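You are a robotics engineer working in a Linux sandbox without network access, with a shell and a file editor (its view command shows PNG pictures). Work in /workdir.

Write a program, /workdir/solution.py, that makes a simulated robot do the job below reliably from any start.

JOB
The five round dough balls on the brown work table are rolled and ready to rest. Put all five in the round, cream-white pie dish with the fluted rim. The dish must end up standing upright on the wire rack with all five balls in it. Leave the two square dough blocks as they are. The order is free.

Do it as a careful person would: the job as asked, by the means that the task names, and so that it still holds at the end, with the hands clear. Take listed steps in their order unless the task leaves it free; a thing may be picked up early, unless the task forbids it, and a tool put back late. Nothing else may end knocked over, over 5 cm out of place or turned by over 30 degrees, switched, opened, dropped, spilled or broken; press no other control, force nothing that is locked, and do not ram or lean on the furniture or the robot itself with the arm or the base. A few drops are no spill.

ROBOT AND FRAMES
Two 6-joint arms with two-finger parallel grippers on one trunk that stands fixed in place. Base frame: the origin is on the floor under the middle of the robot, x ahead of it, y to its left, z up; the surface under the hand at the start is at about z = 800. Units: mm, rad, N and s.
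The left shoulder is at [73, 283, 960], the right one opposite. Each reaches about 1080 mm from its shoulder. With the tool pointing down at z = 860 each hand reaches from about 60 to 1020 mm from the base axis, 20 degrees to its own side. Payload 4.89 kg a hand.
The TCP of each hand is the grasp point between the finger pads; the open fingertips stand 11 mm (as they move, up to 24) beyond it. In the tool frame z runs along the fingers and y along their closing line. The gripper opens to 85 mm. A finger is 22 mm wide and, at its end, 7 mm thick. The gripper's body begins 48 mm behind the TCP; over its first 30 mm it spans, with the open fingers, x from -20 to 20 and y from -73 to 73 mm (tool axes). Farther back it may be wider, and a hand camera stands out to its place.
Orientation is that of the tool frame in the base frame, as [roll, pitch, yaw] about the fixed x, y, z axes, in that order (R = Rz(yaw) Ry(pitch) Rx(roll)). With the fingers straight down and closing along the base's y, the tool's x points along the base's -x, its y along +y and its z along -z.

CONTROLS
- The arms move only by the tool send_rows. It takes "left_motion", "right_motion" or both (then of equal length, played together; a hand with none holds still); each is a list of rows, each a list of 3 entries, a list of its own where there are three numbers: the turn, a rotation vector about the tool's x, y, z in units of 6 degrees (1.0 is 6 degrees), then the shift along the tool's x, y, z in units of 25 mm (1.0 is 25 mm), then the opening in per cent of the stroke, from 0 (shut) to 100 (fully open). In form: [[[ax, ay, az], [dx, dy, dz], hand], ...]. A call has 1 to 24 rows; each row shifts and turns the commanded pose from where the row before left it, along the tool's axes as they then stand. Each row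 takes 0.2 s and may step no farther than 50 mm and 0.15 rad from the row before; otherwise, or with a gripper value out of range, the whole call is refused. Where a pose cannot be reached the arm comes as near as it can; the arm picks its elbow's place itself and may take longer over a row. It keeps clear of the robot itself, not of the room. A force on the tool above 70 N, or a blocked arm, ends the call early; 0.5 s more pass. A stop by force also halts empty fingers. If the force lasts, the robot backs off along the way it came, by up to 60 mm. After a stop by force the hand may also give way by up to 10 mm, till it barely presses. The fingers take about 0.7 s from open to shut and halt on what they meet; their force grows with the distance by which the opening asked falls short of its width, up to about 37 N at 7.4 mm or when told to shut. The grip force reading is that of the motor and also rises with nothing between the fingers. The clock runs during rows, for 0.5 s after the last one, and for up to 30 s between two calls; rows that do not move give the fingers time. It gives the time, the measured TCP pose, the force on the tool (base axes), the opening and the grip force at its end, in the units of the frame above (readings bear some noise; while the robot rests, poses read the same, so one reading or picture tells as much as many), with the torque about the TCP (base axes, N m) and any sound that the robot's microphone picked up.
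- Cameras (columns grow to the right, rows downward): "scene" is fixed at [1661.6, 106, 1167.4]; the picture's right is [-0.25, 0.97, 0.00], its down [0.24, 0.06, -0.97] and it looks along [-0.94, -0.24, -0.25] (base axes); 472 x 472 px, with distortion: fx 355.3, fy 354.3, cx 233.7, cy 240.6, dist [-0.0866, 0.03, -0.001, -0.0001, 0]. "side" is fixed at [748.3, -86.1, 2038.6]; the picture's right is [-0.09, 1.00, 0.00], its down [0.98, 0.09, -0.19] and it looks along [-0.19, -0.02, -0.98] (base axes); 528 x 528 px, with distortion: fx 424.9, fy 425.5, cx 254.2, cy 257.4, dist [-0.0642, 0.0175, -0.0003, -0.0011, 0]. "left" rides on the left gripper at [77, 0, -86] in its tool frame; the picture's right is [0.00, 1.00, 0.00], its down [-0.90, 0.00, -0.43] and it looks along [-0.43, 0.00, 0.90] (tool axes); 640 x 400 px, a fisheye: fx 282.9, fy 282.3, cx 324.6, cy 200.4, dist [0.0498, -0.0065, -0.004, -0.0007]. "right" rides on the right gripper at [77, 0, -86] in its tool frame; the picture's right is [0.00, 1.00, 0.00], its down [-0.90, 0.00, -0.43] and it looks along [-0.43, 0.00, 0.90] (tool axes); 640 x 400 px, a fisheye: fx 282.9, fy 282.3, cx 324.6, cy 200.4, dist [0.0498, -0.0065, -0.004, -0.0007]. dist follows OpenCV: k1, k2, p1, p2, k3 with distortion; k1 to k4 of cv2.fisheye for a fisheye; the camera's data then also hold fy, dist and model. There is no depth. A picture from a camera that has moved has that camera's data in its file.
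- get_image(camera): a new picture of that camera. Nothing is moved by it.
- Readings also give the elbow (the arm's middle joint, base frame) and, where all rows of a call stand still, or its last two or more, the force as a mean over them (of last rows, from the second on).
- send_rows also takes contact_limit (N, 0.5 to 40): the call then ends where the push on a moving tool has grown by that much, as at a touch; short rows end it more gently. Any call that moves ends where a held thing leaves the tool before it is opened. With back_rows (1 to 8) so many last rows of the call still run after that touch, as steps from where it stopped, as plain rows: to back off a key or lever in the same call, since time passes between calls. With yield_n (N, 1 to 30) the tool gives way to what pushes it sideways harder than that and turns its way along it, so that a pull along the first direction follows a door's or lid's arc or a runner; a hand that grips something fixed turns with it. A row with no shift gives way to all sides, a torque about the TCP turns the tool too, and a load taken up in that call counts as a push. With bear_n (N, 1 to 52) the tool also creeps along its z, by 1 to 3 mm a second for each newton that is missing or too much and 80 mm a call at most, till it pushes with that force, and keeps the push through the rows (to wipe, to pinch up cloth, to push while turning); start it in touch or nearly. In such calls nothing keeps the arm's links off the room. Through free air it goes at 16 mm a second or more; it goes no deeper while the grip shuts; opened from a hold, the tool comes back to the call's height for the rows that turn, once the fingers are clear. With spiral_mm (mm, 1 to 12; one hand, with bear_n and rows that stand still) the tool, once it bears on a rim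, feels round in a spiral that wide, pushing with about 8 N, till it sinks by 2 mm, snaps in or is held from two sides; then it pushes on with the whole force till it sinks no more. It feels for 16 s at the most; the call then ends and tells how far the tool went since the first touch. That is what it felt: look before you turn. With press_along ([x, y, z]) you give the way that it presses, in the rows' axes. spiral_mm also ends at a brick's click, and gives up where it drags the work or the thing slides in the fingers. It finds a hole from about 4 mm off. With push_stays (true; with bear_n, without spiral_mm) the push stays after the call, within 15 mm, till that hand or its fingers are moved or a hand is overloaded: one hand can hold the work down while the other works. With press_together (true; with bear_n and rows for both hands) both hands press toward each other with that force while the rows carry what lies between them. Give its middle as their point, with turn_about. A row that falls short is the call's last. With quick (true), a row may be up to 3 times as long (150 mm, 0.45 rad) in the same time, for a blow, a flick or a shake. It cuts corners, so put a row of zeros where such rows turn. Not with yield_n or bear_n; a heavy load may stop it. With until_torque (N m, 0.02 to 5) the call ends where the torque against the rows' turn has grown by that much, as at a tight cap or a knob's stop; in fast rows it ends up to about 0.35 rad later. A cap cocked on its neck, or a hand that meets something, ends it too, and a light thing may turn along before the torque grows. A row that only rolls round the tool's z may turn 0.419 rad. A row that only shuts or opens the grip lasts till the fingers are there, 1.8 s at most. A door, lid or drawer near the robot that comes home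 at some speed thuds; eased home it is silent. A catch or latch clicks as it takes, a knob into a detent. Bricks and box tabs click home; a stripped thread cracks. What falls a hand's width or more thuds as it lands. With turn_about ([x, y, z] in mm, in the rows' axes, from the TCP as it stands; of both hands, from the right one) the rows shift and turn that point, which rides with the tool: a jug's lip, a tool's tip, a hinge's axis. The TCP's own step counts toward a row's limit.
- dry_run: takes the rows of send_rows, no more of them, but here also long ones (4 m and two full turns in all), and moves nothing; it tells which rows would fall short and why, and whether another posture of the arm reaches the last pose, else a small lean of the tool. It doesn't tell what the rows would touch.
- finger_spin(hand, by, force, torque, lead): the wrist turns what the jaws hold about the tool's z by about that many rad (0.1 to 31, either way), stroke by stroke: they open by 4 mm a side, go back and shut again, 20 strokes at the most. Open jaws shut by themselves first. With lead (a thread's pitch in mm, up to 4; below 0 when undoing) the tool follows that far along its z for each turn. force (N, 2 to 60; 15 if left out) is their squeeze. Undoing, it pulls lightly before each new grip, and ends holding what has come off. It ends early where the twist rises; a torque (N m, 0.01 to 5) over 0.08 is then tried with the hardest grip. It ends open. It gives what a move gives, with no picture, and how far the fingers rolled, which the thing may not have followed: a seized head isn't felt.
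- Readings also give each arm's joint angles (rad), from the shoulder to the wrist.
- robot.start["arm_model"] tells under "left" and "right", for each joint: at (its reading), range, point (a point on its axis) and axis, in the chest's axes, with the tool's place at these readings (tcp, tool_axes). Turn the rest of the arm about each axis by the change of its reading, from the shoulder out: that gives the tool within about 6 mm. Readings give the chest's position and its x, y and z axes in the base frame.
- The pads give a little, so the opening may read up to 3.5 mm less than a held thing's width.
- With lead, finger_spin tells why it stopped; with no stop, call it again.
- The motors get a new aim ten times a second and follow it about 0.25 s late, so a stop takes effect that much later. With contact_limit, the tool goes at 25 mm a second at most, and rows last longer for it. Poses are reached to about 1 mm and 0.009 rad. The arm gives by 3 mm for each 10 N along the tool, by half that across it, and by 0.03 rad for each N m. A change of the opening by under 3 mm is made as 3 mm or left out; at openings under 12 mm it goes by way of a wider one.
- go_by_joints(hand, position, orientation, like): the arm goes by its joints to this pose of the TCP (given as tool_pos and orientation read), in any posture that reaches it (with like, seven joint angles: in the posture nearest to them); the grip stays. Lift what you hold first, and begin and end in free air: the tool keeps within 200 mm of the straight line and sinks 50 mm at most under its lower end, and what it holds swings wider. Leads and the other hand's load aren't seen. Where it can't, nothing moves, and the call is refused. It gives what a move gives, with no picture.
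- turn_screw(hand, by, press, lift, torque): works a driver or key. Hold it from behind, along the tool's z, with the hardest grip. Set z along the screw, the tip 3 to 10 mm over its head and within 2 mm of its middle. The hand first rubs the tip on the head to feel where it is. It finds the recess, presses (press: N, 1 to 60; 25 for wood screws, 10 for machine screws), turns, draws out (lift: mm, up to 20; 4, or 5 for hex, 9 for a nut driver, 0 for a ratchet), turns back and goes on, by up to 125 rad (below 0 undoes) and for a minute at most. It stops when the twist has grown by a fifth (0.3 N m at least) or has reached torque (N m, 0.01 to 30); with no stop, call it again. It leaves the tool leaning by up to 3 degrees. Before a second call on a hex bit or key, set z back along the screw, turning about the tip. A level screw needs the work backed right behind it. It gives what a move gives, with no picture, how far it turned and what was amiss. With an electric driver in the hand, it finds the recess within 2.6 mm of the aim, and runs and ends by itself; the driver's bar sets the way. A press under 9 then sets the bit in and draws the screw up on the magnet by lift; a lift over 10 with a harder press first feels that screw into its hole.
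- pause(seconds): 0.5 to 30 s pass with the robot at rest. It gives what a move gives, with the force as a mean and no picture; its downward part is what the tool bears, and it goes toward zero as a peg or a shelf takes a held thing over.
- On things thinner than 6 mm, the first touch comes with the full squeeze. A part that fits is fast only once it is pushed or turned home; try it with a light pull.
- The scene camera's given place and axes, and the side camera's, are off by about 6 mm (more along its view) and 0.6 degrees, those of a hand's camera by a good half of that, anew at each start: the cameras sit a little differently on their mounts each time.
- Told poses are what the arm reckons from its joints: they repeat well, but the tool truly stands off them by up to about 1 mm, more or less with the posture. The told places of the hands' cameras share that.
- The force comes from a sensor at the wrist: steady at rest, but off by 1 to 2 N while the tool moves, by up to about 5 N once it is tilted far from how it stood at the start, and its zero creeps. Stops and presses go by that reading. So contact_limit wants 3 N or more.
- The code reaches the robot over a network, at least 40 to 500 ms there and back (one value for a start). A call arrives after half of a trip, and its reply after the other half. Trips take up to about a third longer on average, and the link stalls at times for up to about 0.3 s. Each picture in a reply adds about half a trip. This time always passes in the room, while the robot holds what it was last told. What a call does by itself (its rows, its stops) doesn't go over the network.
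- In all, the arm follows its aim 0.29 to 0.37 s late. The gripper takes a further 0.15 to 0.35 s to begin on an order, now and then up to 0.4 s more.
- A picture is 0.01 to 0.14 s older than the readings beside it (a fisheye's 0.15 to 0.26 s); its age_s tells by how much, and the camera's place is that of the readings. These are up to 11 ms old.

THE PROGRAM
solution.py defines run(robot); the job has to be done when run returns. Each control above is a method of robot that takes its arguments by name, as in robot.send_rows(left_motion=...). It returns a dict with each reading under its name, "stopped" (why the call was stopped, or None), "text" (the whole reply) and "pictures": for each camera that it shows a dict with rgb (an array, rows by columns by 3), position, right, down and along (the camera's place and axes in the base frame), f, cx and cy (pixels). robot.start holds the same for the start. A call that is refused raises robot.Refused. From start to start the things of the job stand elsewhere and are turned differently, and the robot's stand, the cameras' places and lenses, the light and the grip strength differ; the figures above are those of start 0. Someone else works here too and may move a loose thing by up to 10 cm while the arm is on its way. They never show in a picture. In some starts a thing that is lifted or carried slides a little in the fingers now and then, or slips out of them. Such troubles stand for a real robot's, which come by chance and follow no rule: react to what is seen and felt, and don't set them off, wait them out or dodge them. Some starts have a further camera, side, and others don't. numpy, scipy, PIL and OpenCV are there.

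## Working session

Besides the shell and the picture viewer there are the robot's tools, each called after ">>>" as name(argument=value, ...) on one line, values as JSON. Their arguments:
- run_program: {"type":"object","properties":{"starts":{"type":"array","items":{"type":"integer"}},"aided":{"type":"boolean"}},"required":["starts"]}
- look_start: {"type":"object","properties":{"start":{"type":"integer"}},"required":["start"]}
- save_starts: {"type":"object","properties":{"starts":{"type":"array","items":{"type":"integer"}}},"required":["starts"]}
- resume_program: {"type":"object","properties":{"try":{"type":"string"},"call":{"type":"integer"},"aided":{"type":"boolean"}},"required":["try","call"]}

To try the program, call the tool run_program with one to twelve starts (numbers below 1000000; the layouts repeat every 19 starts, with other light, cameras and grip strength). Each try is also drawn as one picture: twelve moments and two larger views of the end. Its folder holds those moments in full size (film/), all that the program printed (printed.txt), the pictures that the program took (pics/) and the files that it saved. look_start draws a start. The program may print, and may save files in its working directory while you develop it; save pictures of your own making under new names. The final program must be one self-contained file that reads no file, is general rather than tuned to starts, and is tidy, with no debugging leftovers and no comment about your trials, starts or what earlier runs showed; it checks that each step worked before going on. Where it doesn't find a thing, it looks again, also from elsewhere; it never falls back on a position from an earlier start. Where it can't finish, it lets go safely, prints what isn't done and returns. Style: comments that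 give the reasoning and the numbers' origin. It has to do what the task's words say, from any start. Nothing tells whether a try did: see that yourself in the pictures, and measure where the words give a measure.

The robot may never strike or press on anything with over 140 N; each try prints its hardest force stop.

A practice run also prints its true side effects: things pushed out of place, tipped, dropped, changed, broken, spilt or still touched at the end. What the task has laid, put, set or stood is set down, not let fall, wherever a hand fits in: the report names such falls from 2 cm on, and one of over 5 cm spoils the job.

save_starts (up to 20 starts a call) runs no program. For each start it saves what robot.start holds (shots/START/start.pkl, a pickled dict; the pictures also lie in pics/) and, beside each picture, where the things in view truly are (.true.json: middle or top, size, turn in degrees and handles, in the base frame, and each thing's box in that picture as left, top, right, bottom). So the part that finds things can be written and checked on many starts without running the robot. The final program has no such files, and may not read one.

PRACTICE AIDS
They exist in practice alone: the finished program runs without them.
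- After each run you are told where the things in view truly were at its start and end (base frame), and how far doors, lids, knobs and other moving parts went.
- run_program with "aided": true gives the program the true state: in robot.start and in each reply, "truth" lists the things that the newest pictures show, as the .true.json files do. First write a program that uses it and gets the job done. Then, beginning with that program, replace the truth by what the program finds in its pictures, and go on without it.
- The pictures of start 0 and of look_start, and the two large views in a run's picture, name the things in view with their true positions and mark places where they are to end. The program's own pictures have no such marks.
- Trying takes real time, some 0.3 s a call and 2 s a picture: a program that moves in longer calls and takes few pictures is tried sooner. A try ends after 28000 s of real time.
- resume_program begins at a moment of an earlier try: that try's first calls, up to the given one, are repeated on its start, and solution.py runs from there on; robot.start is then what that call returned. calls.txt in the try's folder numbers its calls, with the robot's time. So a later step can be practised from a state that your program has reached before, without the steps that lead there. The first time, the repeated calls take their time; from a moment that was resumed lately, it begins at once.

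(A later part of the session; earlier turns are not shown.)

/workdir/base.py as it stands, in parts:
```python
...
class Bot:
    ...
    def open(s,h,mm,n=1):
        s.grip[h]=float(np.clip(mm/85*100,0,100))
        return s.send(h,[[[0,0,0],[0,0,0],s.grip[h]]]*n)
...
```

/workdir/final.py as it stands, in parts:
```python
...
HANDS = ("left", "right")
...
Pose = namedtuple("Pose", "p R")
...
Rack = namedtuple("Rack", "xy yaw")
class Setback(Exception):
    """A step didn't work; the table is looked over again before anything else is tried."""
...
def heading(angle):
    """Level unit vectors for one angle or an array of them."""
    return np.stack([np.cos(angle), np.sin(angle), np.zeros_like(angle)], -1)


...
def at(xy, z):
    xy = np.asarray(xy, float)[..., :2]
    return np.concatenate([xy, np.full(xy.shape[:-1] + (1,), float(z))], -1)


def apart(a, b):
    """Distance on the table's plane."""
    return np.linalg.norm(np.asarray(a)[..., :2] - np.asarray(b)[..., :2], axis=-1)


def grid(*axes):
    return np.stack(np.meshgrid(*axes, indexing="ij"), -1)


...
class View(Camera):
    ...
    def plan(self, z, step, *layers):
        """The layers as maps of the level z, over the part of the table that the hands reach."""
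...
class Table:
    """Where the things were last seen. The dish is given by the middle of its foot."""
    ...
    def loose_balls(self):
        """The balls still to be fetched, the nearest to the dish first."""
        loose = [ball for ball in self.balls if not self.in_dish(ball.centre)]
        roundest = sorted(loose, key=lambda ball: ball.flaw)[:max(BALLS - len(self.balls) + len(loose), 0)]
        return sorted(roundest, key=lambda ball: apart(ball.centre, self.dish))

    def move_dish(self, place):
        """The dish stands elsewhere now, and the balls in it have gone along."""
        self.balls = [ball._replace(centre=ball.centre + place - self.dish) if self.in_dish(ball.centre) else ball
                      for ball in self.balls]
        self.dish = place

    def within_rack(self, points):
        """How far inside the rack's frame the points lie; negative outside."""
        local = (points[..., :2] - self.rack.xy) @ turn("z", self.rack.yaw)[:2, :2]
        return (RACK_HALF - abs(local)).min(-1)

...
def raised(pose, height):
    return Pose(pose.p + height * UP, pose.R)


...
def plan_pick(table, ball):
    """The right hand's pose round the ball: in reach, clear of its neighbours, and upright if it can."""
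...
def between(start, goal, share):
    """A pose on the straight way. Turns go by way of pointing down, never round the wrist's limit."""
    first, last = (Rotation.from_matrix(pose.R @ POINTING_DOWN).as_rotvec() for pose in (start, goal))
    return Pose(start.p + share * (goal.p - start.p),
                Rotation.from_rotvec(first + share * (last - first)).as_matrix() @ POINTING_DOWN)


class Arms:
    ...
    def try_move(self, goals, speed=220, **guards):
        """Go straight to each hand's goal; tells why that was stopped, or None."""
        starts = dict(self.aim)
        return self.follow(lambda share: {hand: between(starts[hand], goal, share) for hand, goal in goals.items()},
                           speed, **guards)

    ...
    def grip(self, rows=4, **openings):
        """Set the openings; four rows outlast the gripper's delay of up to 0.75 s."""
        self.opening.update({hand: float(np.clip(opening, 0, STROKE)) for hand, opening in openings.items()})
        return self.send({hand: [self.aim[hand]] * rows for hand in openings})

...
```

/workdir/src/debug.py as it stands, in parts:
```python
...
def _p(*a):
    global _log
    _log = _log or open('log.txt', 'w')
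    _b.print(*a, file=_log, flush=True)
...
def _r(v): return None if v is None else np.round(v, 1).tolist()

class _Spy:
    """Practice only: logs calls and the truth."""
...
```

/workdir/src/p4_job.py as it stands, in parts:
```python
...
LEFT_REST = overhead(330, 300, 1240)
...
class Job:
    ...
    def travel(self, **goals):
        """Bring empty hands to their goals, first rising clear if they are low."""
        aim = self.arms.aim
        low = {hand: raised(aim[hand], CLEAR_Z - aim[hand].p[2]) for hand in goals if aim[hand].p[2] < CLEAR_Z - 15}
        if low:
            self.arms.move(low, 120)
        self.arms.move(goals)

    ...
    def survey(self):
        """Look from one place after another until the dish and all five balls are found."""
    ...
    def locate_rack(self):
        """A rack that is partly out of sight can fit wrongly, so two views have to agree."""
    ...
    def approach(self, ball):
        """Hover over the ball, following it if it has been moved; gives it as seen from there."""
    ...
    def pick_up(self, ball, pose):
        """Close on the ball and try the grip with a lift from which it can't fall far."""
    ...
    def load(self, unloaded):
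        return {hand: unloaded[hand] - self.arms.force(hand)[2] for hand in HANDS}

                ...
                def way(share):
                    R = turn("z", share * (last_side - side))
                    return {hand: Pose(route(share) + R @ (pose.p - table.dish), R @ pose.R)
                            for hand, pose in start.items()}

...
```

```bash
cd /workdir && ls && ls runs 2>/dev/null | tail -15; ls tries 2>/dev/null | tail -15; cat sheet.py tv.py track.py
```

```text
base.py
calib.py
cam.py
colmap.py
colstat.py
exp1.py
exp2.py
exp3.py
exp4.py
feat.py
feat2.py
final.py
gstat.py
kin.py
mk.sh
mont.py
pics
runs
sheet.py
shots
solution.py
src
start0
summ.py
t1.py
td.py
tprior.py
track.py
treach.py
tsee.py
tsink.py
tv.py
v
010_start6
011_start5
011_start6
012_start100
012_start101
012_start102
012_start103
012_start104
012_start105
012_start106
012_start107
012_start108
012_start109
012_start110
012_start111
import sys,pickle,glob,cv2,numpy as np
run=sys.argv[1]; ims=[]
for n in sys.argv[2:]:
    f=glob.glob(f'runs/{run}/view{int(n):03d}_*.pkl')[0]; d=pickle.load(open(f,'rb'))
    im=d['picture']['rgb'][:,:,::-1].copy(); cv2.putText(im,n,(5,25),0,.8,(0,255,0),2); ims.append(im)
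c=3 if len(ims)>4 else 2
while len(ims)%c: ims.append(ims[0]*0)
cv2.imwrite('v/a.png',np.vstack([np.hstack(ims[i:i+c]) for i in range(0,len(ims),c)]))
import pickle,glob,sys
exec(open('src/p0_head.py').read()+open('src/p1_see.py').read())
def lv(run,n):
    f=glob.glob(f'runs/{run}/view{int(n):03d}_*.pkl')[0]; return lf(f)
def lf(f):
    d=pickle.load(open(f,'rb')); v=View(d['picture'],Pose(d['p'],d['R']),d['opening'],d['mount']); v.truth=d['truth']; v.opening=d['opening']; return v
def panel(v,t=''):
    im=v.picture['rgb'][:,:,::-1].copy(); cv2.putText(im,t,(5,25),0,.7,(0,255,0),2)
    f=lambda a,lo,hi:cv2.applyColorMap(np.clip((a-lo)/(hi-lo)*255,0,255).astype(np.uint8),cv2.COLORMAP_TURBO)
    d=f(v.dough,-1,1); d[v.seen<.5]//=2
    return np.hstack([im,d])
if __name__=='__main__':
    ims=[panel(lv(*a.split(':')),a) for a in sys.argv[1:]]
    if len(ims)%2: ims.append(ims[0]*0)
    im=np.vstack([np.hstack(ims[i:i+2]) for i in range(0,len(ims),2)])
    cv2.imwrite('v/a.png',cv2.resize(im,None,fx=.75,fy=.75,interpolation=cv2.INTER_AREA))
from tv import *
exec(open('v/rack_try.py').read())
from multiprocessing import Pool
import json
def one(f):
    v=lf(f)
    if v.tool.p[2]<1090: return None
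    run=f.split('/')[1]; 
    T=[t for g in sorted(glob.glob(f'shots/{int(run.split("start")[1])%19}/pics/*.true.json')) for t in json.load(open(g))['things'] if t['name']=='rack'][0]; T['centre']=T['top']
    d=[t['centre'] for t in v.truth if t['name']=='pie dish' and 'centre' in t]
    out=[f[5:-10],int(bool(d) and d[0][2]>830)]
    c=np.array(T['centre'][:2]); y=np.radians(T['yaw'])
    for last in (None,):
        r,a=find_rack(v); out+=[apart(r.xy,T['centre']),a]
    return out
if __name__=='__main__':
    F=sorted(glob.glob('runs/009*/view*.pkl'))[::3]
    X=[x for x in Pool(2).map(one,F) if x]; A=np.array([x[1:] for x in X]); np.set_printoptions(precision=2,suppress=True,linewidth=150)
    for on in(0,1):
        for j,n in((1,"blind"),):
            B=A[A[:,0]==on]; g=B[:,j]<10
            print(on,n,'good',g.sum(),'of',len(B),'score pct',np.percentile(B[g,j+1],[0,5,25,50]),'bad',[(round(e),round(float(s),2)) for e,s in B[~g][:,j:j+2] if s>.25])
```

```bash
cd /workdir && for s in 105 106 107 110; do echo == $s; cat runs/012_start$s/printed.txt; grep -n -B7 -A6 "sunk_by \(inf\|[0-9][0-9]\.\|[789]\.\)" runs/012_start$s/log.txt | cut -c1-170 | head -24; done; ls runs/012_start105 | head
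```

```text
== 105
Setback: the ball didn't come up with the hand.
Done: the dish stands on the rack with all five balls.
84-      see_dough ([(666, 164, 0.3), (628, 277, 0.3)], 'known', 5, 'blocks', [[504, -268], [468, -271], [209, -513]])
85-   [58] t=102.7 R n11 p(665.3 164.8 824.7) F(0.4 -0.1 0.4) T(0.03 0.07 0.00) o66.0/65.6 g0.0 
86-   [59] pic right
87-   [60] t=104.3 R n2 p(665.4 164.8 824.8) F(0.5 -0.1 0.2) T(0.03 0.07 0.00) o47.3/46.9 g0.3 
88-   [61] t=106.8 R n4 p(665.4 164.8 824.9) F(0.2 0.0 0.1) T(0.03 0.04 -0.01) o42.9/42.9 g0.1 
89-   [62] t=107.8 R n2 p(665.4 163.6 840.5) F(-0.1 0.3 -1.0) T(-0.02 0.00 -0.02) o42.9/42.9 g0.1 
90-   [63] pic right
91:      sunk_by inf
92-   [64] t=109.2 R n2 p(666.8 164.6 825.8) F(0.4 -0.2 1.2) T(-0.08 -0.01 -0.02) o43.2/42.9 g0.1 
93-   [65] t=111.5 R n4 p(666.8 164.7 825.8) F(-0.2 0.4 0.2) T(-0.05 0.00 -0.01) o57.2/56.7 g0.1 
94-   [66] t=113.2 R n5 p(666.4 164.7 899.8) F(0.2 0.3 -0.3) T(-0.04 0.02 -0.04) o57.2/56.7 g0.0 
95-Setback: the ball didn't come up with the hand.
96-   [67] t=117.0 R n16 p(399.9 39.6 1239.6) F(0.0 0.1 0.0) T(-0.01 0.04 -0.04) o85.3/85.0 g0.1 
97-   [68] pic right
== 106
Setback: the ball didn't come up with the hand.
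Done: the dish stands on the rack with all five balls.
16-   [10] t=20.2 R n11 p(602.8 -45.4 824.9) F(0.4 -0.6 -0.1) T(0.09 0.06 0.00) o71.9/71.7 g0.1 
17-   [11] pic right
18-   [12] t=22.8 R n2 p(602.8 -45.4 825.1) F(0.4 -0.4 0.2) T(0.06 0.05 0.00) o49.9/49.8 g0.2 
19-   [13] t=24.6 R n4 p(602.8 -45.4 824.6) F(0.5 0.1 -0.1) T(-0.01 0.08 0.01) o46.5/45.8 g0.1 STOP stopped in row 4 (right hand): the held thing left the tool; the comma
20-   [14] t=26.5 R n4 p(602.8 -45.4 824.7) F(0.4 -0.1 0.3) T(0.02 0.06 0.01) o42.5/41.8 g0.2 
21-   [15] t=27.6 R n2 p(602.9 -45.4 840.5) F(0.3 0.0 -0.8) T(0.00 0.05 0.00) o42.5/41.8 g0.0 
22-   [16] pic right
23:      sunk_by 15.0
24-   [17] t=29.1 R n2 p(602.2 -46.0 825.9) F(0.7 -0.3 0.8) T(-0.06 -0.04 0.02) o42.5/41.8 g0.6 
25-   [18] t=31.2 R n4 p(602.3 -46.0 825.9) F(0.3 -0.1 -0.1) T(0.01 0.05 0.00) o62.3/62.0 g0.1 
26-   [19] t=33.0 R n5 p(602.3 -45.9 899.3) F(0.1 0.3 -0.2) T(-0.05 0.03 0.00) o62.3/62.0 g0.1 
27-Setback: the ball didn't come up with the hand.
28-   [20] t=36.5 R n14 p(399.4 38.4 1239.8) F(0.4 -0.5 -0.5) T(0.07 0.06 0.00) o85.2/85.0 g0.2 
29-   [21] pic right
== 107
Setback: the ball didn't come up with the hand.
Done: the dish stands on the rack with all five balls.
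108-   [74] t=157.5 R n11 p(624.6 275.2 826.4) F(-0.4 -0.1 0.1) T(0.03 -0.05 0.01) o65.1/65.4 g0.0 
109-   [75] pic right
110-   [76] t=159.8 R n2 p(624.5 275.2 826.5) F(0.0 0.0 0.3) T(-0.02 -0.01 0.01) o47.7/47.4 g0.6 
111-   [77] t=161.5 R n4 p(624.4 275.2 826.0) F(0.0 0.1 0.4) T(-0.02 0.00 0.02) o43.7/43.4 g0.1 STOP stopped in row 4 (right hand): the held thing left the tool; the comm
112-   [78] t=163.4 R n4 p(624.5 275.2 826.2) F(0.1 0.1 0.5) T(-0.02 0.01 0.02) o39.7/39.4 g0.2 
113-   [79] t=164.8 R n2 p(623.9 275.1 842.1) F(-0.2 0.2 -1.3) T(-0.03 -0.04 -0.01) o39.7/39.4 g0.0 
114-   [80] pic right
115:      sunk_by 8.9
116-   [81] t=166.8 R n2 p(624.2 275.2 827.6) F(0.3 0.1 1.0) T(-0.07 -0.01 0.02) o39.7/39.4 g0.8 
117-   [82] t=169.0 R n4 p(624.1 275.3 827.4) F(-0.1 0.4 -0.1) T(-0.06 -0.02 0.01) o57.7/57.6 g0.1 
118-   [83] t=170.9 R n5 p(624.2 275.6 899.0) F(0.1 0.3 -0.4) T(-0.02 0.01 -0.02) o57.7/57.6 g0.0 
119-Setback: the ball didn't come up with the hand.
120-   [84] t=175.3 R n17 p(400.3 38.3 1239.8) F(0.2 -0.1 -0.1) T(0.02 0.04 0.01) o85.2/85.0 g0.1 
121-   [85] pic right
== 110
Setback: the ball didn't come up with the hand.
Done: the dish stands on the rack with all five balls.
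38-      see_dough ([(651, -97, 0.3), (625, 220, 0.9)], 'known', 5, 'blocks', [[473, -321], [516, -320]])
39-   [26] t=54.0 R n11 p(651.6 -97.1 824.3) F(-0.3 0.0 0.7) T(-0.01 -0.03 0.00) o70.3/69.7 g0.0 
40-   [27] pic right
41-   [28] t=56.4 R n2 p(651.6 -97.0 824.7) F(-0.1 -0.1 0.6) T(0.00 -0.01 -0.01) o49.7/49.9 g0.2 STOP stopped in row 2 (right hand): the held thing left the tool; the com
42-   [29] t=58.1 R n4 p(651.6 -97.0 824.8) F(-0.3 -0.2 0.2) T(0.03 -0.04 -0.01) o46.1/45.9 g0.3 
43-   [30] t=59.3 R n2 p(651.4 -97.1 840.5) F(-0.5 -0.1 -1.0) T(0.01 -0.08 0.00) o45.6/45.9 g0.4 
44-   [31] pic right
45:      sunk_by 10.8
46-   [32] t=61.3 R n2 p(651.2 -96.6 825.6) F(0.3 -0.7 1.6) T(-0.01 -0.01 0.00) o46.1/45.9 g0.6 
47-   [33] t=63.3 R n4 p(651.1 -96.5 825.4) F(-0.3 0.3 0.9) T(-0.04 -0.04 0.00) o61.9/62.2 g0.0 
48-   [34] t=65.2 R n5 p(650.7 -96.7 900.0) F(-0.6 -0.1 0.6) T(0.01 -0.09 -0.01) o61.9/62.2 g0.1 
49-Setback: the ball didn't come up with the hand.
50-   [35] t=69.2 R n16 p(398.7 40.2 1239.2) F(-0.5 0.3 0.4) T(-0.04 -0.06 -0.01) o84.7/85.0 g0.1 
51-   [36] pic right
calls.txt
film
film.png
log.txt
pics
printed.txt
solution.py
view003_right.pkl
view005_right.pkl
view007_right.pkl
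```

```bash
cd /workdir && cat > sheet2.py <<'E'
import sys,pickle,glob,cv2,numpy as np
ims=[]
for a in sys.argv[1:]:
    run,n=a.split(':')
    f=glob.glob(f'runs/{run}/view{int(n):03d}_*.pkl')[0]; d=pickle.load(open(f,'rb'))
    im=d['picture']['rgb'][60:400,120:520,::-1].copy(); cv2.putText(im,a[4:],(5,25),0,.7,(0,255,0),2); ims.append(im)
c=4
while len(ims)%c: ims.append(ims[0]*0)
cv2.imwrite('v/a.png',np.vstack([np.hstack(ims[i:i+c]) for i in range(0,len(ims),c)]))
E
python3 sheet2.py 012_start105:59 012_start105:63 012_start106:11 012_start106:16 012_start107:75 012_start107:80 012_start110:27 012_start110:31; grep -h sunk_by runs/012_*/log.txt | awk '{print $2}' | sort -n | tr '\n' ' '
```

```text
inf 0.4 0.9 0.9 1.0 1.4 1.4 1.5 1.7 1.8 1.9 2.0 2.0 2.0 2.1 2.2 2.2 2.2 2.2 2.2 2.4 2.6 2.6 2.6 2.6 2.6 2.7 2.9 2.9 2.9 3.0 3.0 3.0 3.0 3.0 3.1 3.1 3.1 3.1 3.1 3.1 3.1 3.2 3.3 3.3 3.5 3.5 3.5 3.6 3.6 3.7 3.7 3.7 3.7 3.9 4.0 4.3 4.8 5.1 5.4 6.2 8.9 10.8 15.0 
```

View /workdir/v/a.png

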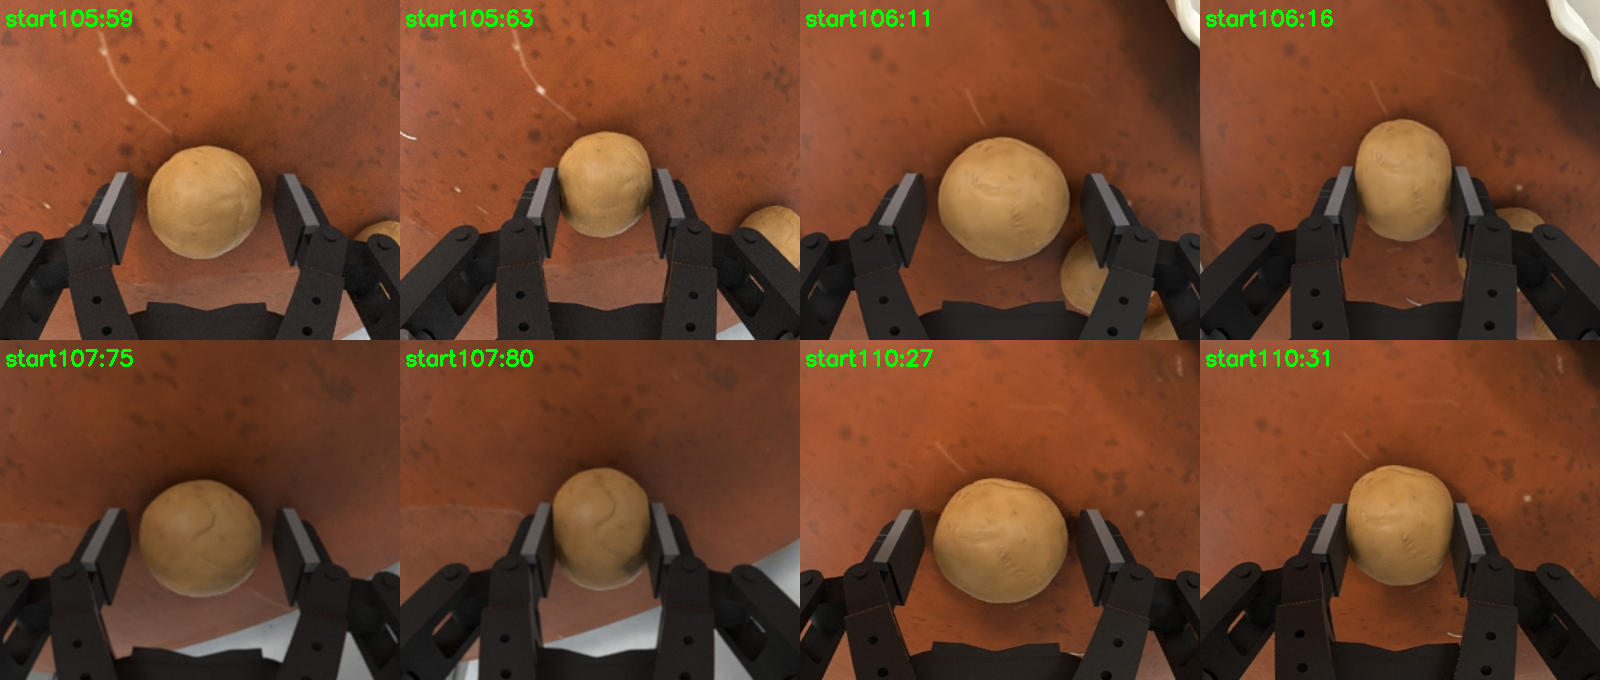

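```bash
cd /workdir && cat gstat.py | head -30; for f in runs/012_*/log.txt runs/010_*/log.txt; do awk -v f=$f '/pic right/{if(!inpick){s=""}} /held thing left/{h=1} /sunk_by/{print (h?"STOP":"ok"), $2; h=0} /plan_place/{h=0} /see_dough/{h=0}' $f; done | sort -k1,1 -k2,2n | awk '{a[$1]=a[$1]" "$2} END{for(k in a) print k, a[k]}'
```

```text
import re,glob,sys,numpy as np
# per pinch: width, openings, grip force, ball height after lift / after carry
for d in sorted(sum([glob.glob(f'runs/{a}_*') for a in sys.argv[1:]],[])):
    L=open(d+'/log.txt').read().split('\n')
    for i,l in enumerate(L):
        if 'plan_place' not in l: continue
        w=float(re.search(r'width\', ([\d.]+)',l).group(1))
        out=[];pics=0
        for m in L[i+1:i+22]:
            if 'see_dough' in m or 'Setback' in m: break
            r=re.search(r't=([\d.]+) R n(\d+) p\(\S+ \S+ (\S+)\) F\(\S+ \S+ (\S+)\).* o([\d.]+)/([\d.]+) g([\d.]+)',m)
            if r:
                t,n,z,fz,o,a,g=map(float,r.groups()); 
                if a<w: out.append(f'[z{z:.0f} o{o:.1f}/{a:.1f} g{g:.1f}{" STOP" if "STOP" in m else ""}]'); zz=z
            r=re.search(r'truth dough ball \[\S+ \S+ ([\d.]+)\]',m)
            if r and out and zz>860: out.append(f'sink{zz-5-float(r.group(1)):.0f}')
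        print(d[5:].ljust(12),w,*out)
ok  inf 0.4 0.9 0.9 1.0 1.4 1.5 1.7 1.8 1.9 2.0 2.0 2.0 2.1 2.2 2.2 2.2 2.2 2.2 2.4 2.6 2.6 2.6 2.6 2.6 2.7 2.9 2.9 2.9 3.0 3.0 3.0 3.0 3.0 3.1 3.1 3.1 3.1 3.1 3.1 3.1 3.2 3.3 3.3 3.5 3.5 3.5 3.6 3.6 3.7 3.7 3.7 3.7 3.9 4.0 4.3 4.8 5.1 5.4 6.2
STOP  1.4 8.9 10.8 15.0
```

```bash
cd /workdir && cat > src/stage.py <<'E'


# Practice only: the harness itself makes a mess, to see how the recovery copes.
import os as _os, re as _re
def _lay(job, index, where):
    job.travel(left=LEFT_REST); job.locate_rack(); job.survey()
    t, a = job.table, job.arms
    for _ in range(3):
        ball, lean, pose = job.approach(t.loose_balls()[index])
        try:
            job.pick_up(ball, pose); break
        except Setback:
            a.grip(right=ball.width + 8)
    dest = where(t, ball); _p('STAGE lay at', _r(dest))
    a.move({'right': Pose(at(pose.p, 890), pose.R)}, 110)
    fake = ball._replace(centre=dest)
    t.balls = [fake if b is ball else b for b in t.balls]
    lean, goal = plan_pick(t, fake)
    a.move({'right': Pose(at(goal.p, 890), goal.R)}, 170)
    a.try_move({'right': raised(goal, 2)}, 60, contact_limit=5)
    a.grip(right=ball.width + 6)
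    a.try_move({'right': Pose(at(goal.p, 900), goal.R)}, 120)
    job.table = Table(); _p('STAGE over')

def _drop_ball(job, nth, distance, stop=True):
    a, t = job.arms, job.table
    move, count = a.move, [0]
    def staged(goals, speed=220):
        if speed == 170 and apart(a.aim['right'].p, t.dish) > 140:
            count[0] += 1
            if count[0] in nth:
                s0, g = a.aim['right'], goals['right']
                share = next(s for s in np.linspace(0, 1, 400) if apart(between(s0, g, s).p, t.dish) < distance or s == 1)
                move({'right': between(s0, g, share)}, speed)
                o = a.opening['right']; _p('STAGE drop')
                a.grip(right=o + 9); a.grip(right=o)
                if stop: raise Setback('staged: the held thing left the tool')
        move(goals, speed)
    a.move = staged

def _drop_dish(job, hands, share):
    a = job.arms
    follow, done = a.follow, []
    def staged(way, speed, **guards):
        if a.loaded and speed == 100 and not done:
            done.append(1)
            follow(lambda s: way(s * share), speed); _p('STAGE drop dish')
            a.grip(**dict.fromkeys(hands, 24)); a.grip(**dict.fromkeys(hands, 0))
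            a.aim = {h: a.pose(h) for h in HANDS}
            return 'staged: the held thing left the tool'
        return follow(way, speed, **guards)
    a.follow = staged

def _fool(job, name, plan):
    """Before the nth call of a step, shift what the job believes."""
    f, count = getattr(job, name), [0]
    def staged(*args):
        count[0] += 1
        if count[0] in plan:
            what, d = plan[count[0]]; t = job.table; d = at(d, 0); _p('STAGE fool', name, what, d)
            if what == 'dish': t.move_dish(t.dish + d)
            if what == 'rack': t.rack = Rack(t.rack.xy + d[:2], t.rack.yaw)
            if what == 'ball':
                b = args[0]._replace(centre=args[0].centre + d)
                t.balls = [b if o is args[0] else o for o in t.balls]; args = (b,)
        return f(*args)
    setattr(job, name, staged)

def _by_dish(az, r):
    return lambda t, b: at(t.dish + r * heading(np.radians(az)), 819)
def _by_block(t, b):
    k = min((k for k in t.blocks if k[1] > -420), key=lambda k: -k[0])
    return at(k + [0, 1, 0] * np.array(26 + 30), 819)
def _by_ball(t, b):
    o = t.loose_balls()[2]
    c = [at(o.centre + (o.radius + b.radius + 1) * heading(x), 819) for x in np.radians(np.arange(0, 360, 15))]
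    return max(c, key=lambda p: min(apart(p, q.centre) for q in t.balls if q is not o and q is not b) - .2 * p[0] + min(apart(p, t.dish), 190))
def _on_rack(t, b):
    c = at(t.rack.xy, 837) + grid(np.arange(-200, 200, 10), np.arange(-200, 200, 10), [0]).reshape(-1, 3)
    c = c[t.within_rack(c) > 35]
    return c[apart(c, b.centre).argmin()]

exec(SCENES)

def run(robot):
    spy = _Spy(robot)
    spy.job = job = Job(spy)
    n = int(_re.search(r'start(\d+)', _os.getcwd()).group(1))
    scenes[n](job)
    job.run()
E
cat > v/scenes1.py <<'E'
scenes = {
 19: lambda j: _drop_ball(j, (1, 4), 136),
 20: lambda j: _drop_ball(j, (2, 5), 123),
 21: lambda j: _drop_ball(j, (4, 5), 95, False),
 22: lambda j: _lay(j, 0, _by_block),
 23: lambda j: _lay(j, 0, _by_ball),
 24: lambda j: _lay(j, 0, _on_rack),
 25: lambda j: _lay(j, 0, _by_dish(170, 156)),
 26: lambda j: (_fool(j, 'put_in_dish', {2: ('dish', [60, 75]), 4: ('dish', [-90, -30])}), _fool(j, 'carry_dish', {1: ('dish', [70, 70])})),
 27: lambda j: (_fool(j, 'fetch', {1: ('ball', [70, -70]), 3: ('ball', [0, 100])}), _fool(j, 'carry_dish', {1: ('rack', [-60, 75])})),
 28: lambda j: _drop_dish(j, HANDS, 0.55),
 29: lambda j: _drop_dish(j, ['left'], 0.4),
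 30: lambda j: _drop_dish(j, ['right'], 0.75),
}
E
cat > mk.sh <<'E'
#!/bin/bash
cd /workdir
cat src/p0_head.py src/p1_see.py src/p2_plan.py src/p3_arms.py src/p4_job.py > final.py
if [ "$1" = final ]; then cp final.py solution.py
elif [ -n "$1" ]; then cat final.py src/debug.py > solution.py; sed -e "/^exec(SCENES)/{r $1" -e 'd}' src/stage.py >> solution.py
else cat final.py src/debug.py > solution.py; fi
python3 -c "import solution"
E
./mk.sh v/scenes1.py && tail -25 solution.py
```

```text
    c = at(t.rack.xy, 837) + grid(np.arange(-200, 200, 10), np.arange(-200, 200, 10), [0]).reshape(-1, 3)
    c = c[t.within_rack(c) > 35]
    return c[apart(c, b.centre).argmin()]

scenes = {
 19: lambda j: _drop_ball(j, (1, 4), 136),
 20: lambda j: _drop_ball(j, (2, 5), 123),
 21: lambda j: _drop_ball(j, (4, 5), 95, False),
 22: lambda j: _lay(j, 0, _by_block),
 23: lambda j: _lay(j, 0, _by_ball),
 24: lambda j: _lay(j, 0, _on_rack),
 25: lambda j: _lay(j, 0, _by_dish(170, 156)),
 26: lambda j: (_fool(j, 'put_in_dish', {2: ('dish', [60, 75]), 4: ('dish', [-90, -30])}), _fool(j, 'carry_dish', {1: ('dish', [70, 70])})),
 27: lambda j: (_fool(j, 'fetch', {1: ('ball', [70, -70]), 3: ('ball', [0, 100])}), _fool(j, 'carry_dish', {1: ('rack', [-60, 75])})),
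 28: lambda j: _drop_dish(j, HANDS, 0.55),
 29: lambda j: _drop_dish(j, ['left'], 0.4),
 30: lambda j: _drop_dish(j, ['right'], 0.75),
}

def run(robot):
    spy = _Spy(robot)
    spy.job = job = Job(spy)
    n = int(_re.search(r'start(\d+)', _os.getcwd()).group(1))
    scenes[n](job)
    job.run()
```

>>> run_program(starts=[19], aided=true)

```text
start 19: the program ran to its end; ended at 307 s after 147 calls; force stops 0; side effects: none; picture: runs/013_start19/film.png
truly, at the start (base frame, mm): dough ball middle [603.0, -45.0, 820.0]; pie dish top [377.0, -13.0, 807.0], turned -72.0 degrees; dough ball middle [597.0, 33.0, 820.0]; dough ball middle [616.0, 165.0, 818.0]; dough ball middle [577.0, 279.0, 819.0]; dough ball middle [413.0, 254.0, 819.0]; pie dish middle [377.0, -13.0, 822.0], turned -72.0 degrees; rack top [877.0, -204.0, 818.0], turned 148.0 degrees; clear bottle middle [710.0, 570.0, 1164.0], turned -90.0 degrees; lid middle [710.0, 570.0, 1263.0], turned -90.0 degrees; dough block middle [472.0, -269.0, 811.0]; baking powder bottle middle [835.0, 575.0, 1169.0], turned 0.0 degrees; dough block middle [418.0, -272.0, 811.0]; lid middle [835.0, 575.0, 1273.0], turned 0.0 degrees; glossy yellow dough middle [559.0, 735.0, 1088.0]; steel dough pan middle [490.0, 735.0, 1085.0], turned -88.0 degrees
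truly, at the end (base frame, mm): dough ball middle [832.0, -253.0, 845.0]; pie dish top [875.0, -207.0, 825.0], turned -67.0 degrees; dough ball middle [874.0, -208.0, 843.0]; dough ball middle [829.0, -160.0, 843.0]; dough ball middle [921.0, -251.0, 844.0]; dough ball middle [920.0, -163.0, 842.0]; pie dish middle [875.0, -207.0, 840.0], turned -67.0 degrees; rack top [877.0, -204.0, 818.0], turned 148.0 degrees
Setback: staged: the held thing left the tool.
Setback: staged: the held thing left the tool.
Done: the dish stands on the rack with all five balls.
```

>>> run_program(starts=[20,21,22,23,24,25,26,27,28,29,30], aided=true)

```text
start 20: the program ran to its end; ended at 361 s after 205 calls; force stops 0; side effects: none; picture: runs/014_start20/film.png
truly, at the start (base frame, mm): dough ball middle [653.0, -45.0, 820.0]; pie dish top [423.0, -62.0, 807.0], turned -104.0 degrees; dough ball middle [647.0, 33.0, 820.0]; dough ball middle [666.0, 165.0, 818.0]; dough ball middle [627.0, 279.0, 819.0]; dough ball middle [463.0, 254.0, 819.0]; pie dish middle [423.0, -62.0, 822.0], turned -104.0 degrees; rack top [834.0, -277.0, 818.0], turned -174.0 degrees; dough block middle [522.0, -269.0, 811.0]; dough block middle [468.0, -272.0, 811.0]; clear bottle middle [760.0, 570.0, 1164.0], turned -90.0 degrees; baking powder bottle middle [885.0, 575.0, 1169.0], turned 0.0 degrees; cooling rack middle [834.0, -277.0, 809.0], turned -174.0 degrees; blue bottle middle [1000.0, 580.0, 1174.0], turned -90.0 degrees
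truly, at the end (base frame, mm): dough ball middle [831.0, -275.0, 845.0]; pie dish top [831.0, -276.0, 825.0], turned -99.0 degrees; dough ball middle [873.0, -322.0, 843.0]; dough ball middle [878.0, -229.0, 843.0]; dough ball middle [788.0, -230.0, 844.0]; dough ball middle [786.0, -321.0, 844.0]; pie dish middle [831.0, -276.0, 840.0], turned -99.0 degrees; rack top [834.0, -277.0, 818.0], turned -174.0 degrees; dough block middle [522.0, -269.0, 811.0]
Setback: staged: the held thing left the tool.
Setback: staged: the held thing left the tool.
Done: the dish stands on the rack with all five balls.

start 21: the program ran to its end; ended at 268 s after 118 calls; force stops 0; side effects: none; picture: runs/014_start21/film.png
truly, at the start (base frame, mm): dough ball middle [653.0, 5.0, 820.0]; pie dish top [420.0, 23.0, 807.0], turned 88.0 degrees; dough ball middle [647.0, 83.0, 820.0]; dough ball middle [666.0, 215.0, 818.0]; dough ball middle [627.0, 329.0, 819.0]; dough ball middle [463.0, 304.0, 819.0]; pie dish middle [420.0, 23.0, 822.0], turned 88.0 degrees; rack top [822.0, -286.0, 818.0], turned -162.0 degrees; cooling rack middle [822.0, -286.0, 809.0], turned -162.0 degrees; dough block middle [522.0, -219.0, 811.0]; dough block middle [468.0, -222.0, 811.0]; clear bottle middle [760.0, 620.0, 1164.0], turned -90.0 degrees; lid middle [760.0, 620.0, 1263.0], turned -90.0 degrees; steel dough pan middle [540.0, 785.0, 1085.0], turned -88.0 degrees
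truly, at the end (base frame, mm): dough ball middle [821.0, -284.0, 845.0]; pie dish top [819.0, -285.0, 825.0], turned 74.0 degrees; dough ball middle [764.0, -312.0, 845.0]; dough ball middle [859.0, -211.0, 845.0]; dough ball middle [897.0, -322.0, 842.0]; dough ball middle [880.0, -256.0, 844.0]; pie dish middle [819.0, -285.0, 840.0], turned 74.0 degrees; rack top [822.0, -286.0, 818.0], turned -162.0 degrees; dough block middle [522.0, -219.0, 811.0]
Setback: the ball has slipped out of the hand.
Setback: the ball has slipped out of the hand.
Done: the dish stands on the rack with all five balls.

start 22: the program ran to its end; ended at 248 s after 132 calls; force stops 0; side effects: none; picture: runs/014_start22/film.png
truly, at the start (base frame, mm): dough ball middle [603.0, -45.0, 820.0]; pie dish top [385.0, -19.0, 807.0], turned -178.0 degrees; dough ball middle [597.0, 33.0, 820.0]; dough ball middle [616.0, 165.0, 818.0]; dough ball middle [577.0, 279.0, 819.0]; dough ball middle [413.0, 254.0, 819.0]; pie dish middle [385.0, -19.0, 822.0], turned -178.0 degrees; rack top [767.0, -282.0, 818.0], turned -27.0 degrees; dough block middle [472.0, -269.0, 811.0]; dough block middle [418.0, -272.0, 811.0]; cooling rack middle [767.0, -282.0, 809.0], turned -27.0 degrees; clear bottle middle [710.0, 570.0, 1164.0], turned -90.0 degrees; lid middle [710.0, 570.0, 1263.0], turned -90.0 degrees
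truly, at the end (base frame, mm): dough ball middle [721.0, -324.0, 845.0]; pie dish top [765.0, -281.0, 825.0], turned -173.0 degrees; dough ball middle [767.0, -278.0, 845.0]; dough ball middle [717.0, -234.0, 843.0]; dough ball middle [808.0, -325.0, 844.0]; dough ball middle [811.0, -234.0, 844.0]; pie dish middle [765.0, -281.0, 840.0], turned -173.0 degrees; rack top [767.0, -282.0, 818.0], turned -27.0 degrees; cooling rack middle [767.0, -282.0, 809.0], turned -27.0 degrees
Done: the dish stands on the rack with all five balls.

start 23: the program ran to its end; ended at 306 s after 147 calls; force stops 0; side effects: none; picture: runs/014_start23/film.png
truly, at the start (base frame, mm): dough ball middle [703.0, -45.0, 820.0]; pie dish top [454.0, -83.0, 807.0], turned -170.0 degrees; dough ball middle [697.0, 33.0, 820.0]; dough ball middle [716.0, 165.0, 818.0]; dough ball middle [677.0, 279.0, 819.0]; dough ball middle [513.0, 254.0, 819.0]; pie dish middle [454.0, -83.0, 822.0], turned -170.0 degrees; rack top [870.0, -443.0, 818.0], turned 90.0 degrees; dough block middle [572.0, -269.0, 811.0]; dough block middle [518.0, -272.0, 811.0]; clear bottle middle [810.0, 570.0, 1164.0], turned -90.0 degrees; cooling rack middle [870.0, -443.0, 809.0], turned 90.0 degrees; pale folded dough middle [514.0, 735.0, 1089.0]; steel dough pan middle [590.0, 735.0, 1085.0], turned -88.0 degrees
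truly, at the end (base frame, mm): dough ball middle [839.0, -414.0, 845.0]; pie dish top [865.0, -357.0, 825.0], turned -146.0 degrees; dough ball middle [868.0, -356.0, 845.0]; dough ball middle [808.0, -330.0, 843.0]; dough ball middle [926.0, -386.0, 843.0]; dough ball middle [896.0, -298.0, 844.0]; pie dish middle [865.0, -357.0, 840.0], turned -146.0 degrees; rack top [870.0, -443.0, 818.0], turned 90.0 degrees; dough block middle [572.0, -269.0, 811.0]; dough block middle [518.0, -272.0, 811.0]
Done: the dish stands on the rack with all five balls.

start 24: the program ran to its end; ended at 325 s after 158 calls; force stops 0; side effects: none; picture: runs/014_start24/film.png
truly, at the start (base frame, mm): dough ball middle [603.0, -45.0, 820.0]; pie dish top [395.0, -60.0, 807.0], turned -171.0 degrees; dough ball middle [597.0, 33.0, 820.0]; dough ball middle [616.0, 165.0, 818.0]; dough ball middle [577.0, 279.0, 819.0]; dough ball middle [413.0, 254.0, 819.0]; pie dish middle [395.0, -60.0, 822.0], turned -171.0 degrees; rack top [879.0, -266.0, 818.0], turned -141.0 degrees; clear bottle middle [710.0, 570.0, 1164.0], turned -90.0 degrees; lid middle [710.0, 570.0, 1263.0], turned -90.0 degrees; baking powder bottle middle [835.0, 575.0, 1169.0], turned 0.0 degrees; dough block middle [472.0, -269.0, 811.0]; dough block middle [418.0, -272.0, 811.0]; lid middle [835.0, 575.0, 1273.0], turned 0.0 degrees; glossy yellow dough middle [559.0, 735.0, 1088.0]; blue bottle middle [950.0, 580.0, 1174.0], turned -90.0 degrees
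truly, at the end (base frame, mm): dough ball middle [916.0, -317.0, 845.0]; pie dish top [876.0, -267.0, 825.0], turned -156.0 degrees; dough ball middle [877.0, -266.0, 845.0]; dough ball middle [914.0, -213.0, 843.0]; dough ball middle [821.0, -229.0, 844.0]; dough ball middle [840.0, -318.0, 844.0]; pie dish middle [876.0, -267.0, 840.0], turned -156.0 degrees; rack top [879.0, -266.0, 818.0], turned -141.0 degrees
Setback: the ball didn't come up with the hand.
Done: the dish stands on the rack with all five balls.

start 25: the program ran to its end; ended at 366 s after 205 calls; force stops 0; side effects: none; picture: runs/014_start25/film.png
truly, at the start (base frame, mm): dough ball middle [653.0, -95.0, 820.0]; pie dish top [449.0, -64.0, 807.0], turned -82.0 degrees; dough ball middle [647.0, -17.0, 820.0]; dough ball middle [666.0, 115.0, 818.0]; dough ball middle [627.0, 229.0, 819.0]; dough ball middle [463.0, 204.0, 819.0]; pie dish middle [449.0, -64.0, 822.0], turned -82.0 degrees; rack top [904.0, -389.0, 818.0], turned -8.0 degrees; clear bottle middle [760.0, 520.0, 1164.0], turned -90.0 degrees; dough block middle [522.0, -319.0, 811.0]; dough block middle [468.0, -322.0, 811.0]; lid middle [760.0, 520.0, 1263.0], turned -90.0 degrees; glossy yellow dough middle [609.0, 685.0, 1088.0]; steel dough pan middle [540.0, 685.0, 1085.0], turned -88.0 degrees; baking powder bottle middle [885.0, 525.0, 1169.0], turned 0.0 degrees; pale folded dough middle [464.0, 685.0, 1089.0]
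truly, at the end (base frame, mm): dough ball middle [831.0, -381.0, 846.0]; pie dish top [829.0, -383.0, 825.0], turned -59.0 degrees; dough ball middle [219.0, -39.0, 66.0]; dough ball middle [860.0, -325.0, 843.0]; dough ball middle [776.0, -355.0, 844.0]; dough ball middle [801.0, -439.0, 844.0]; pie dish middle [829.0, -383.0, 840.0], turned -59.0 degrees; rack top [904.0, -389.0, 818.0], turned -8.0 degrees; pale folded dough middle [464.0, 685.0, 1089.0]; dough block middle [522.0, -319.0, 811.0]
Setback: the ball didn't come up with the hand.
Not done: only 4 of the 5 balls are seen in the dish.

start 26: the program ran to its end; ended at 265 s after 128 calls; force stops 0; side effects: none; picture: runs/014_start26/film.png
truly, at the start (base frame, mm): dough ball middle [653.0, 5.0, 820.0]; pie dish top [441.0, 20.0, 807.0], turned -94.0 degrees; dough ball middle [647.0, 83.0, 820.0]; dough ball middle [666.0, 215.0, 818.0]; dough ball middle [627.0, 329.0, 819.0]; dough ball middle [463.0, 304.0, 819.0]; pie dish middle [441.0, 20.0, 822.0], turned -94.0 degrees; rack top [898.0, -228.0, 818.0], turned 22.0 degrees; dough block middle [522.0, -219.0, 811.0]; clear bottle middle [760.0, 620.0, 1164.0], turned -90.0 degrees; dough block middle [468.0, -222.0, 811.0]; baking powder bottle middle [885.0, 625.0, 1169.0], turned 0.0 degrees; cooling rack middle [898.0, -228.0, 809.0], turned 22.0 degrees; glossy yellow dough middle [609.0, 785.0, 1088.0]; steel dough pan middle [540.0, 785.0, 1085.0], turned -88.0 degrees; blue bottle middle [1000.0, 630.0, 1174.0], turned -90.0 degrees
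truly, at the end (base frame, mm): dough ball middle [901.0, -228.0, 845.0]; pie dish top [899.0, -230.0, 825.0], turned -79.0 degrees; dough ball middle [863.0, -283.0, 845.0]; dough ball middle [846.0, -191.0, 843.0]; dough ball middle [950.0, -267.0, 844.0]; dough ball middle [938.0, -177.0, 844.0]; pie dish middle [899.0, -230.0, 840.0], turned -79.0 degrees; rack top [898.0, -228.0, 818.0], turned 22.0 degrees
Setback: the dish has been moved.
Done: the dish stands on the rack with all five balls.

start 27: the program ran to its end; ended at 294 s after 148 calls; force stops 0; side effects: none; picture: runs/014_start27/film.png
truly, at the start (base frame, mm): dough ball middle [653.0, -45.0, 820.0]; pie dish top [450.0, -84.0, 807.0], turned -90.0 degrees; dough ball middle [647.0, 33.0, 820.0]; dough ball middle [666.0, 165.0, 818.0]; dough ball middle [627.0, 279.0, 819.0]; dough ball middle [463.0, 254.0, 819.0]; pie dish middle [450.0, -84.0, 822.0], turned -90.0 degrees; rack top [898.0, -279.0, 818.0], turned 170.0 degrees; dough block middle [522.0, -269.0, 811.0]; dough block middle [468.0, -272.0, 811.0]; clear bottle middle [760.0, 570.0, 1164.0], turned -90.0 degrees; baking powder bottle middle [885.0, 575.0, 1169.0], turned 0.0 degrees
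truly, at the end (base frame, mm): dough ball middle [898.0, -280.0, 845.0]; pie dish top [895.0, -281.0, 825.0], turned -70.0 degrees; dough ball middle [865.0, -337.0, 845.0]; dough ball middle [840.0, -250.0, 843.0]; dough ball middle [929.0, -222.0, 844.0]; dough ball middle [955.0, -314.0, 844.0]; pie dish middle [895.0, -281.0, 840.0], turned -70.0 degrees; rack top [898.0, -279.0, 818.0], turned 170.0 degrees; dough block middle [522.0, -269.0, 811.0]
Done: the dish stands on the rack with all five balls.

start 28: the program ran to its end; ended at 248 s after 133 calls; force stops 0; side effects: none; picture: runs/014_start28/film.png
truly, at the start (base frame, mm): dough ball middle [603.0, -45.0, 820.0]; pie dish top [386.0, -14.0, 807.0], turned 81.0 degrees; dough ball middle [597.0, 33.0, 820.0]; dough ball middle [616.0, 165.0, 818.0]; dough ball middle [577.0, 279.0, 819.0]; dough ball middle [413.0, 254.0, 819.0]; pie dish middle [386.0, -14.0, 822.0], turned 81.0 degrees; rack top [856.0, -328.0, 818.0], turned 150.0 degrees; clear bottle middle [710.0, 570.0, 1164.0], turned -90.0 degrees; dough block middle [472.0, -269.0, 811.0]; baking powder bottle middle [835.0, 575.0, 1169.0], turned 0.0 degrees; dough block middle [418.0, -272.0, 811.0]; steel dough pan middle [490.0, 735.0, 1085.0], turned -88.0 degrees; blue bottle middle [950.0, 580.0, 1174.0], turned -90.0 degrees
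truly, at the end (base frame, mm): dough ball middle [851.0, -395.0, 845.0]; pie dish top [849.0, -332.0, 825.0], turned 132.0 degrees; dough ball middle [849.0, -331.0, 845.0]; dough ball middle [783.0, -335.0, 843.0]; dough ball middle [913.0, -331.0, 844.0]; dough ball middle [848.0, -268.0, 844.0]; pie dish middle [849.0, -332.0, 840.0], turned 132.0 degrees; rack top [856.0, -328.0, 818.0], turned 150.0 degrees
Setback: the carry was stopped (staged: the held thing left the tool).
Done: the dish stands on the rack with all five balls.

start 29: the program ran to its end; ended at 263 s after 138 calls; force stops 0; side effects: none; picture: runs/014_start29/film.png
truly, at the start (base frame, mm): dough ball middle [653.0, -45.0, 820.0]; pie dish top [417.0, -71.0, 807.0], turned 108.0 degrees; dough ball middle [647.0, 33.0, 820.0]; dough ball middle [666.0, 165.0, 818.0]; dough ball middle [627.0, 279.0, 819.0]; dough ball middle [463.0, 254.0, 819.0]; pie dish middle [417.0, -71.0, 822.0], turned 108.0 degrees; rack top [947.0, -277.0, 818.0], turned 3.0 degrees; dough block middle [522.0, -269.0, 811.0]; dough block middle [468.0, -272.0, 811.0]; clear bottle middle [760.0, 570.0, 1164.0], turned -90.0 degrees; lid middle [760.0, 570.0, 1263.0], turned -90.0 degrees; baking powder bottle middle [885.0, 575.0, 1169.0], turned 0.0 degrees
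truly, at the end (base frame, mm): dough ball middle [937.0, -281.0, 845.0]; pie dish top [937.0, -281.0, 825.0], turned 132.0 degrees; dough ball middle [910.0, -337.0, 845.0]; dough ball middle [880.0, -253.0, 843.0]; dough ball middle [998.0, -309.0, 844.0]; dough ball middle [966.0, -221.0, 844.0]; pie dish middle [937.0, -281.0, 840.0], turned 132.0 degrees; rack top [951.0, -280.0, 818.0], turned 1.0 degrees; dough block middle [522.0, -269.0, 811.0]
Setback: the carry was stopped (staged: the held thing left the tool).
Done: the dish stands on the rack with all five balls.

start 30: the program ran to its end; ended at 265 s after 135 calls; force stops 0; side effects: none; picture: runs/014_start30/film.png
truly, at the start (base frame, mm): dough ball middle [603.0, -45.0, 820.0]; pie dish top [387.0, -54.0, 807.0], turned -34.0 degrees; dough ball middle [597.0, 33.0, 820.0]; dough ball middle [616.0, 165.0, 818.0]; dough ball middle [577.0, 279.0, 819.0]; dough ball middle [413.0, 254.0, 819.0]; pie dish middle [387.0, -54.0, 822.0], turned -34.0 degrees; rack top [856.0, -282.0, 818.0], turned 122.0 degrees; clear bottle middle [710.0, 570.0, 1164.0], turned -90.0 degrees; dough block middle [472.0, -269.0, 811.0]; baking powder bottle middle [835.0, 575.0, 1169.0], turned 0.0 degrees; cooling rack middle [856.0, -282.0, 809.0], turned 122.0 degrees; dough block middle [418.0, -272.0, 811.0]; steel dough pan middle [490.0, 735.0, 1085.0], turned -88.0 degrees
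truly, at the end (base frame, mm): dough ball middle [855.0, -282.0, 845.0]; pie dish top [853.0, -283.0, 825.0], turned -11.0 degrees; dough ball middle [826.0, -338.0, 845.0]; dough ball middle [794.0, -253.0, 843.0]; dough ball middle [908.0, -311.0, 844.0]; dough ball middle [883.0, -225.0, 844.0]; pie dish middle [853.0, -283.0, 840.0], turned -11.0 degrees; rack top [856.0, -282.0, 818.0], turned 122.0 degrees
Setback: the carry was stopped (staged: the held thing left the tool).
Done: the dish stands on the rack with all five balls.
```

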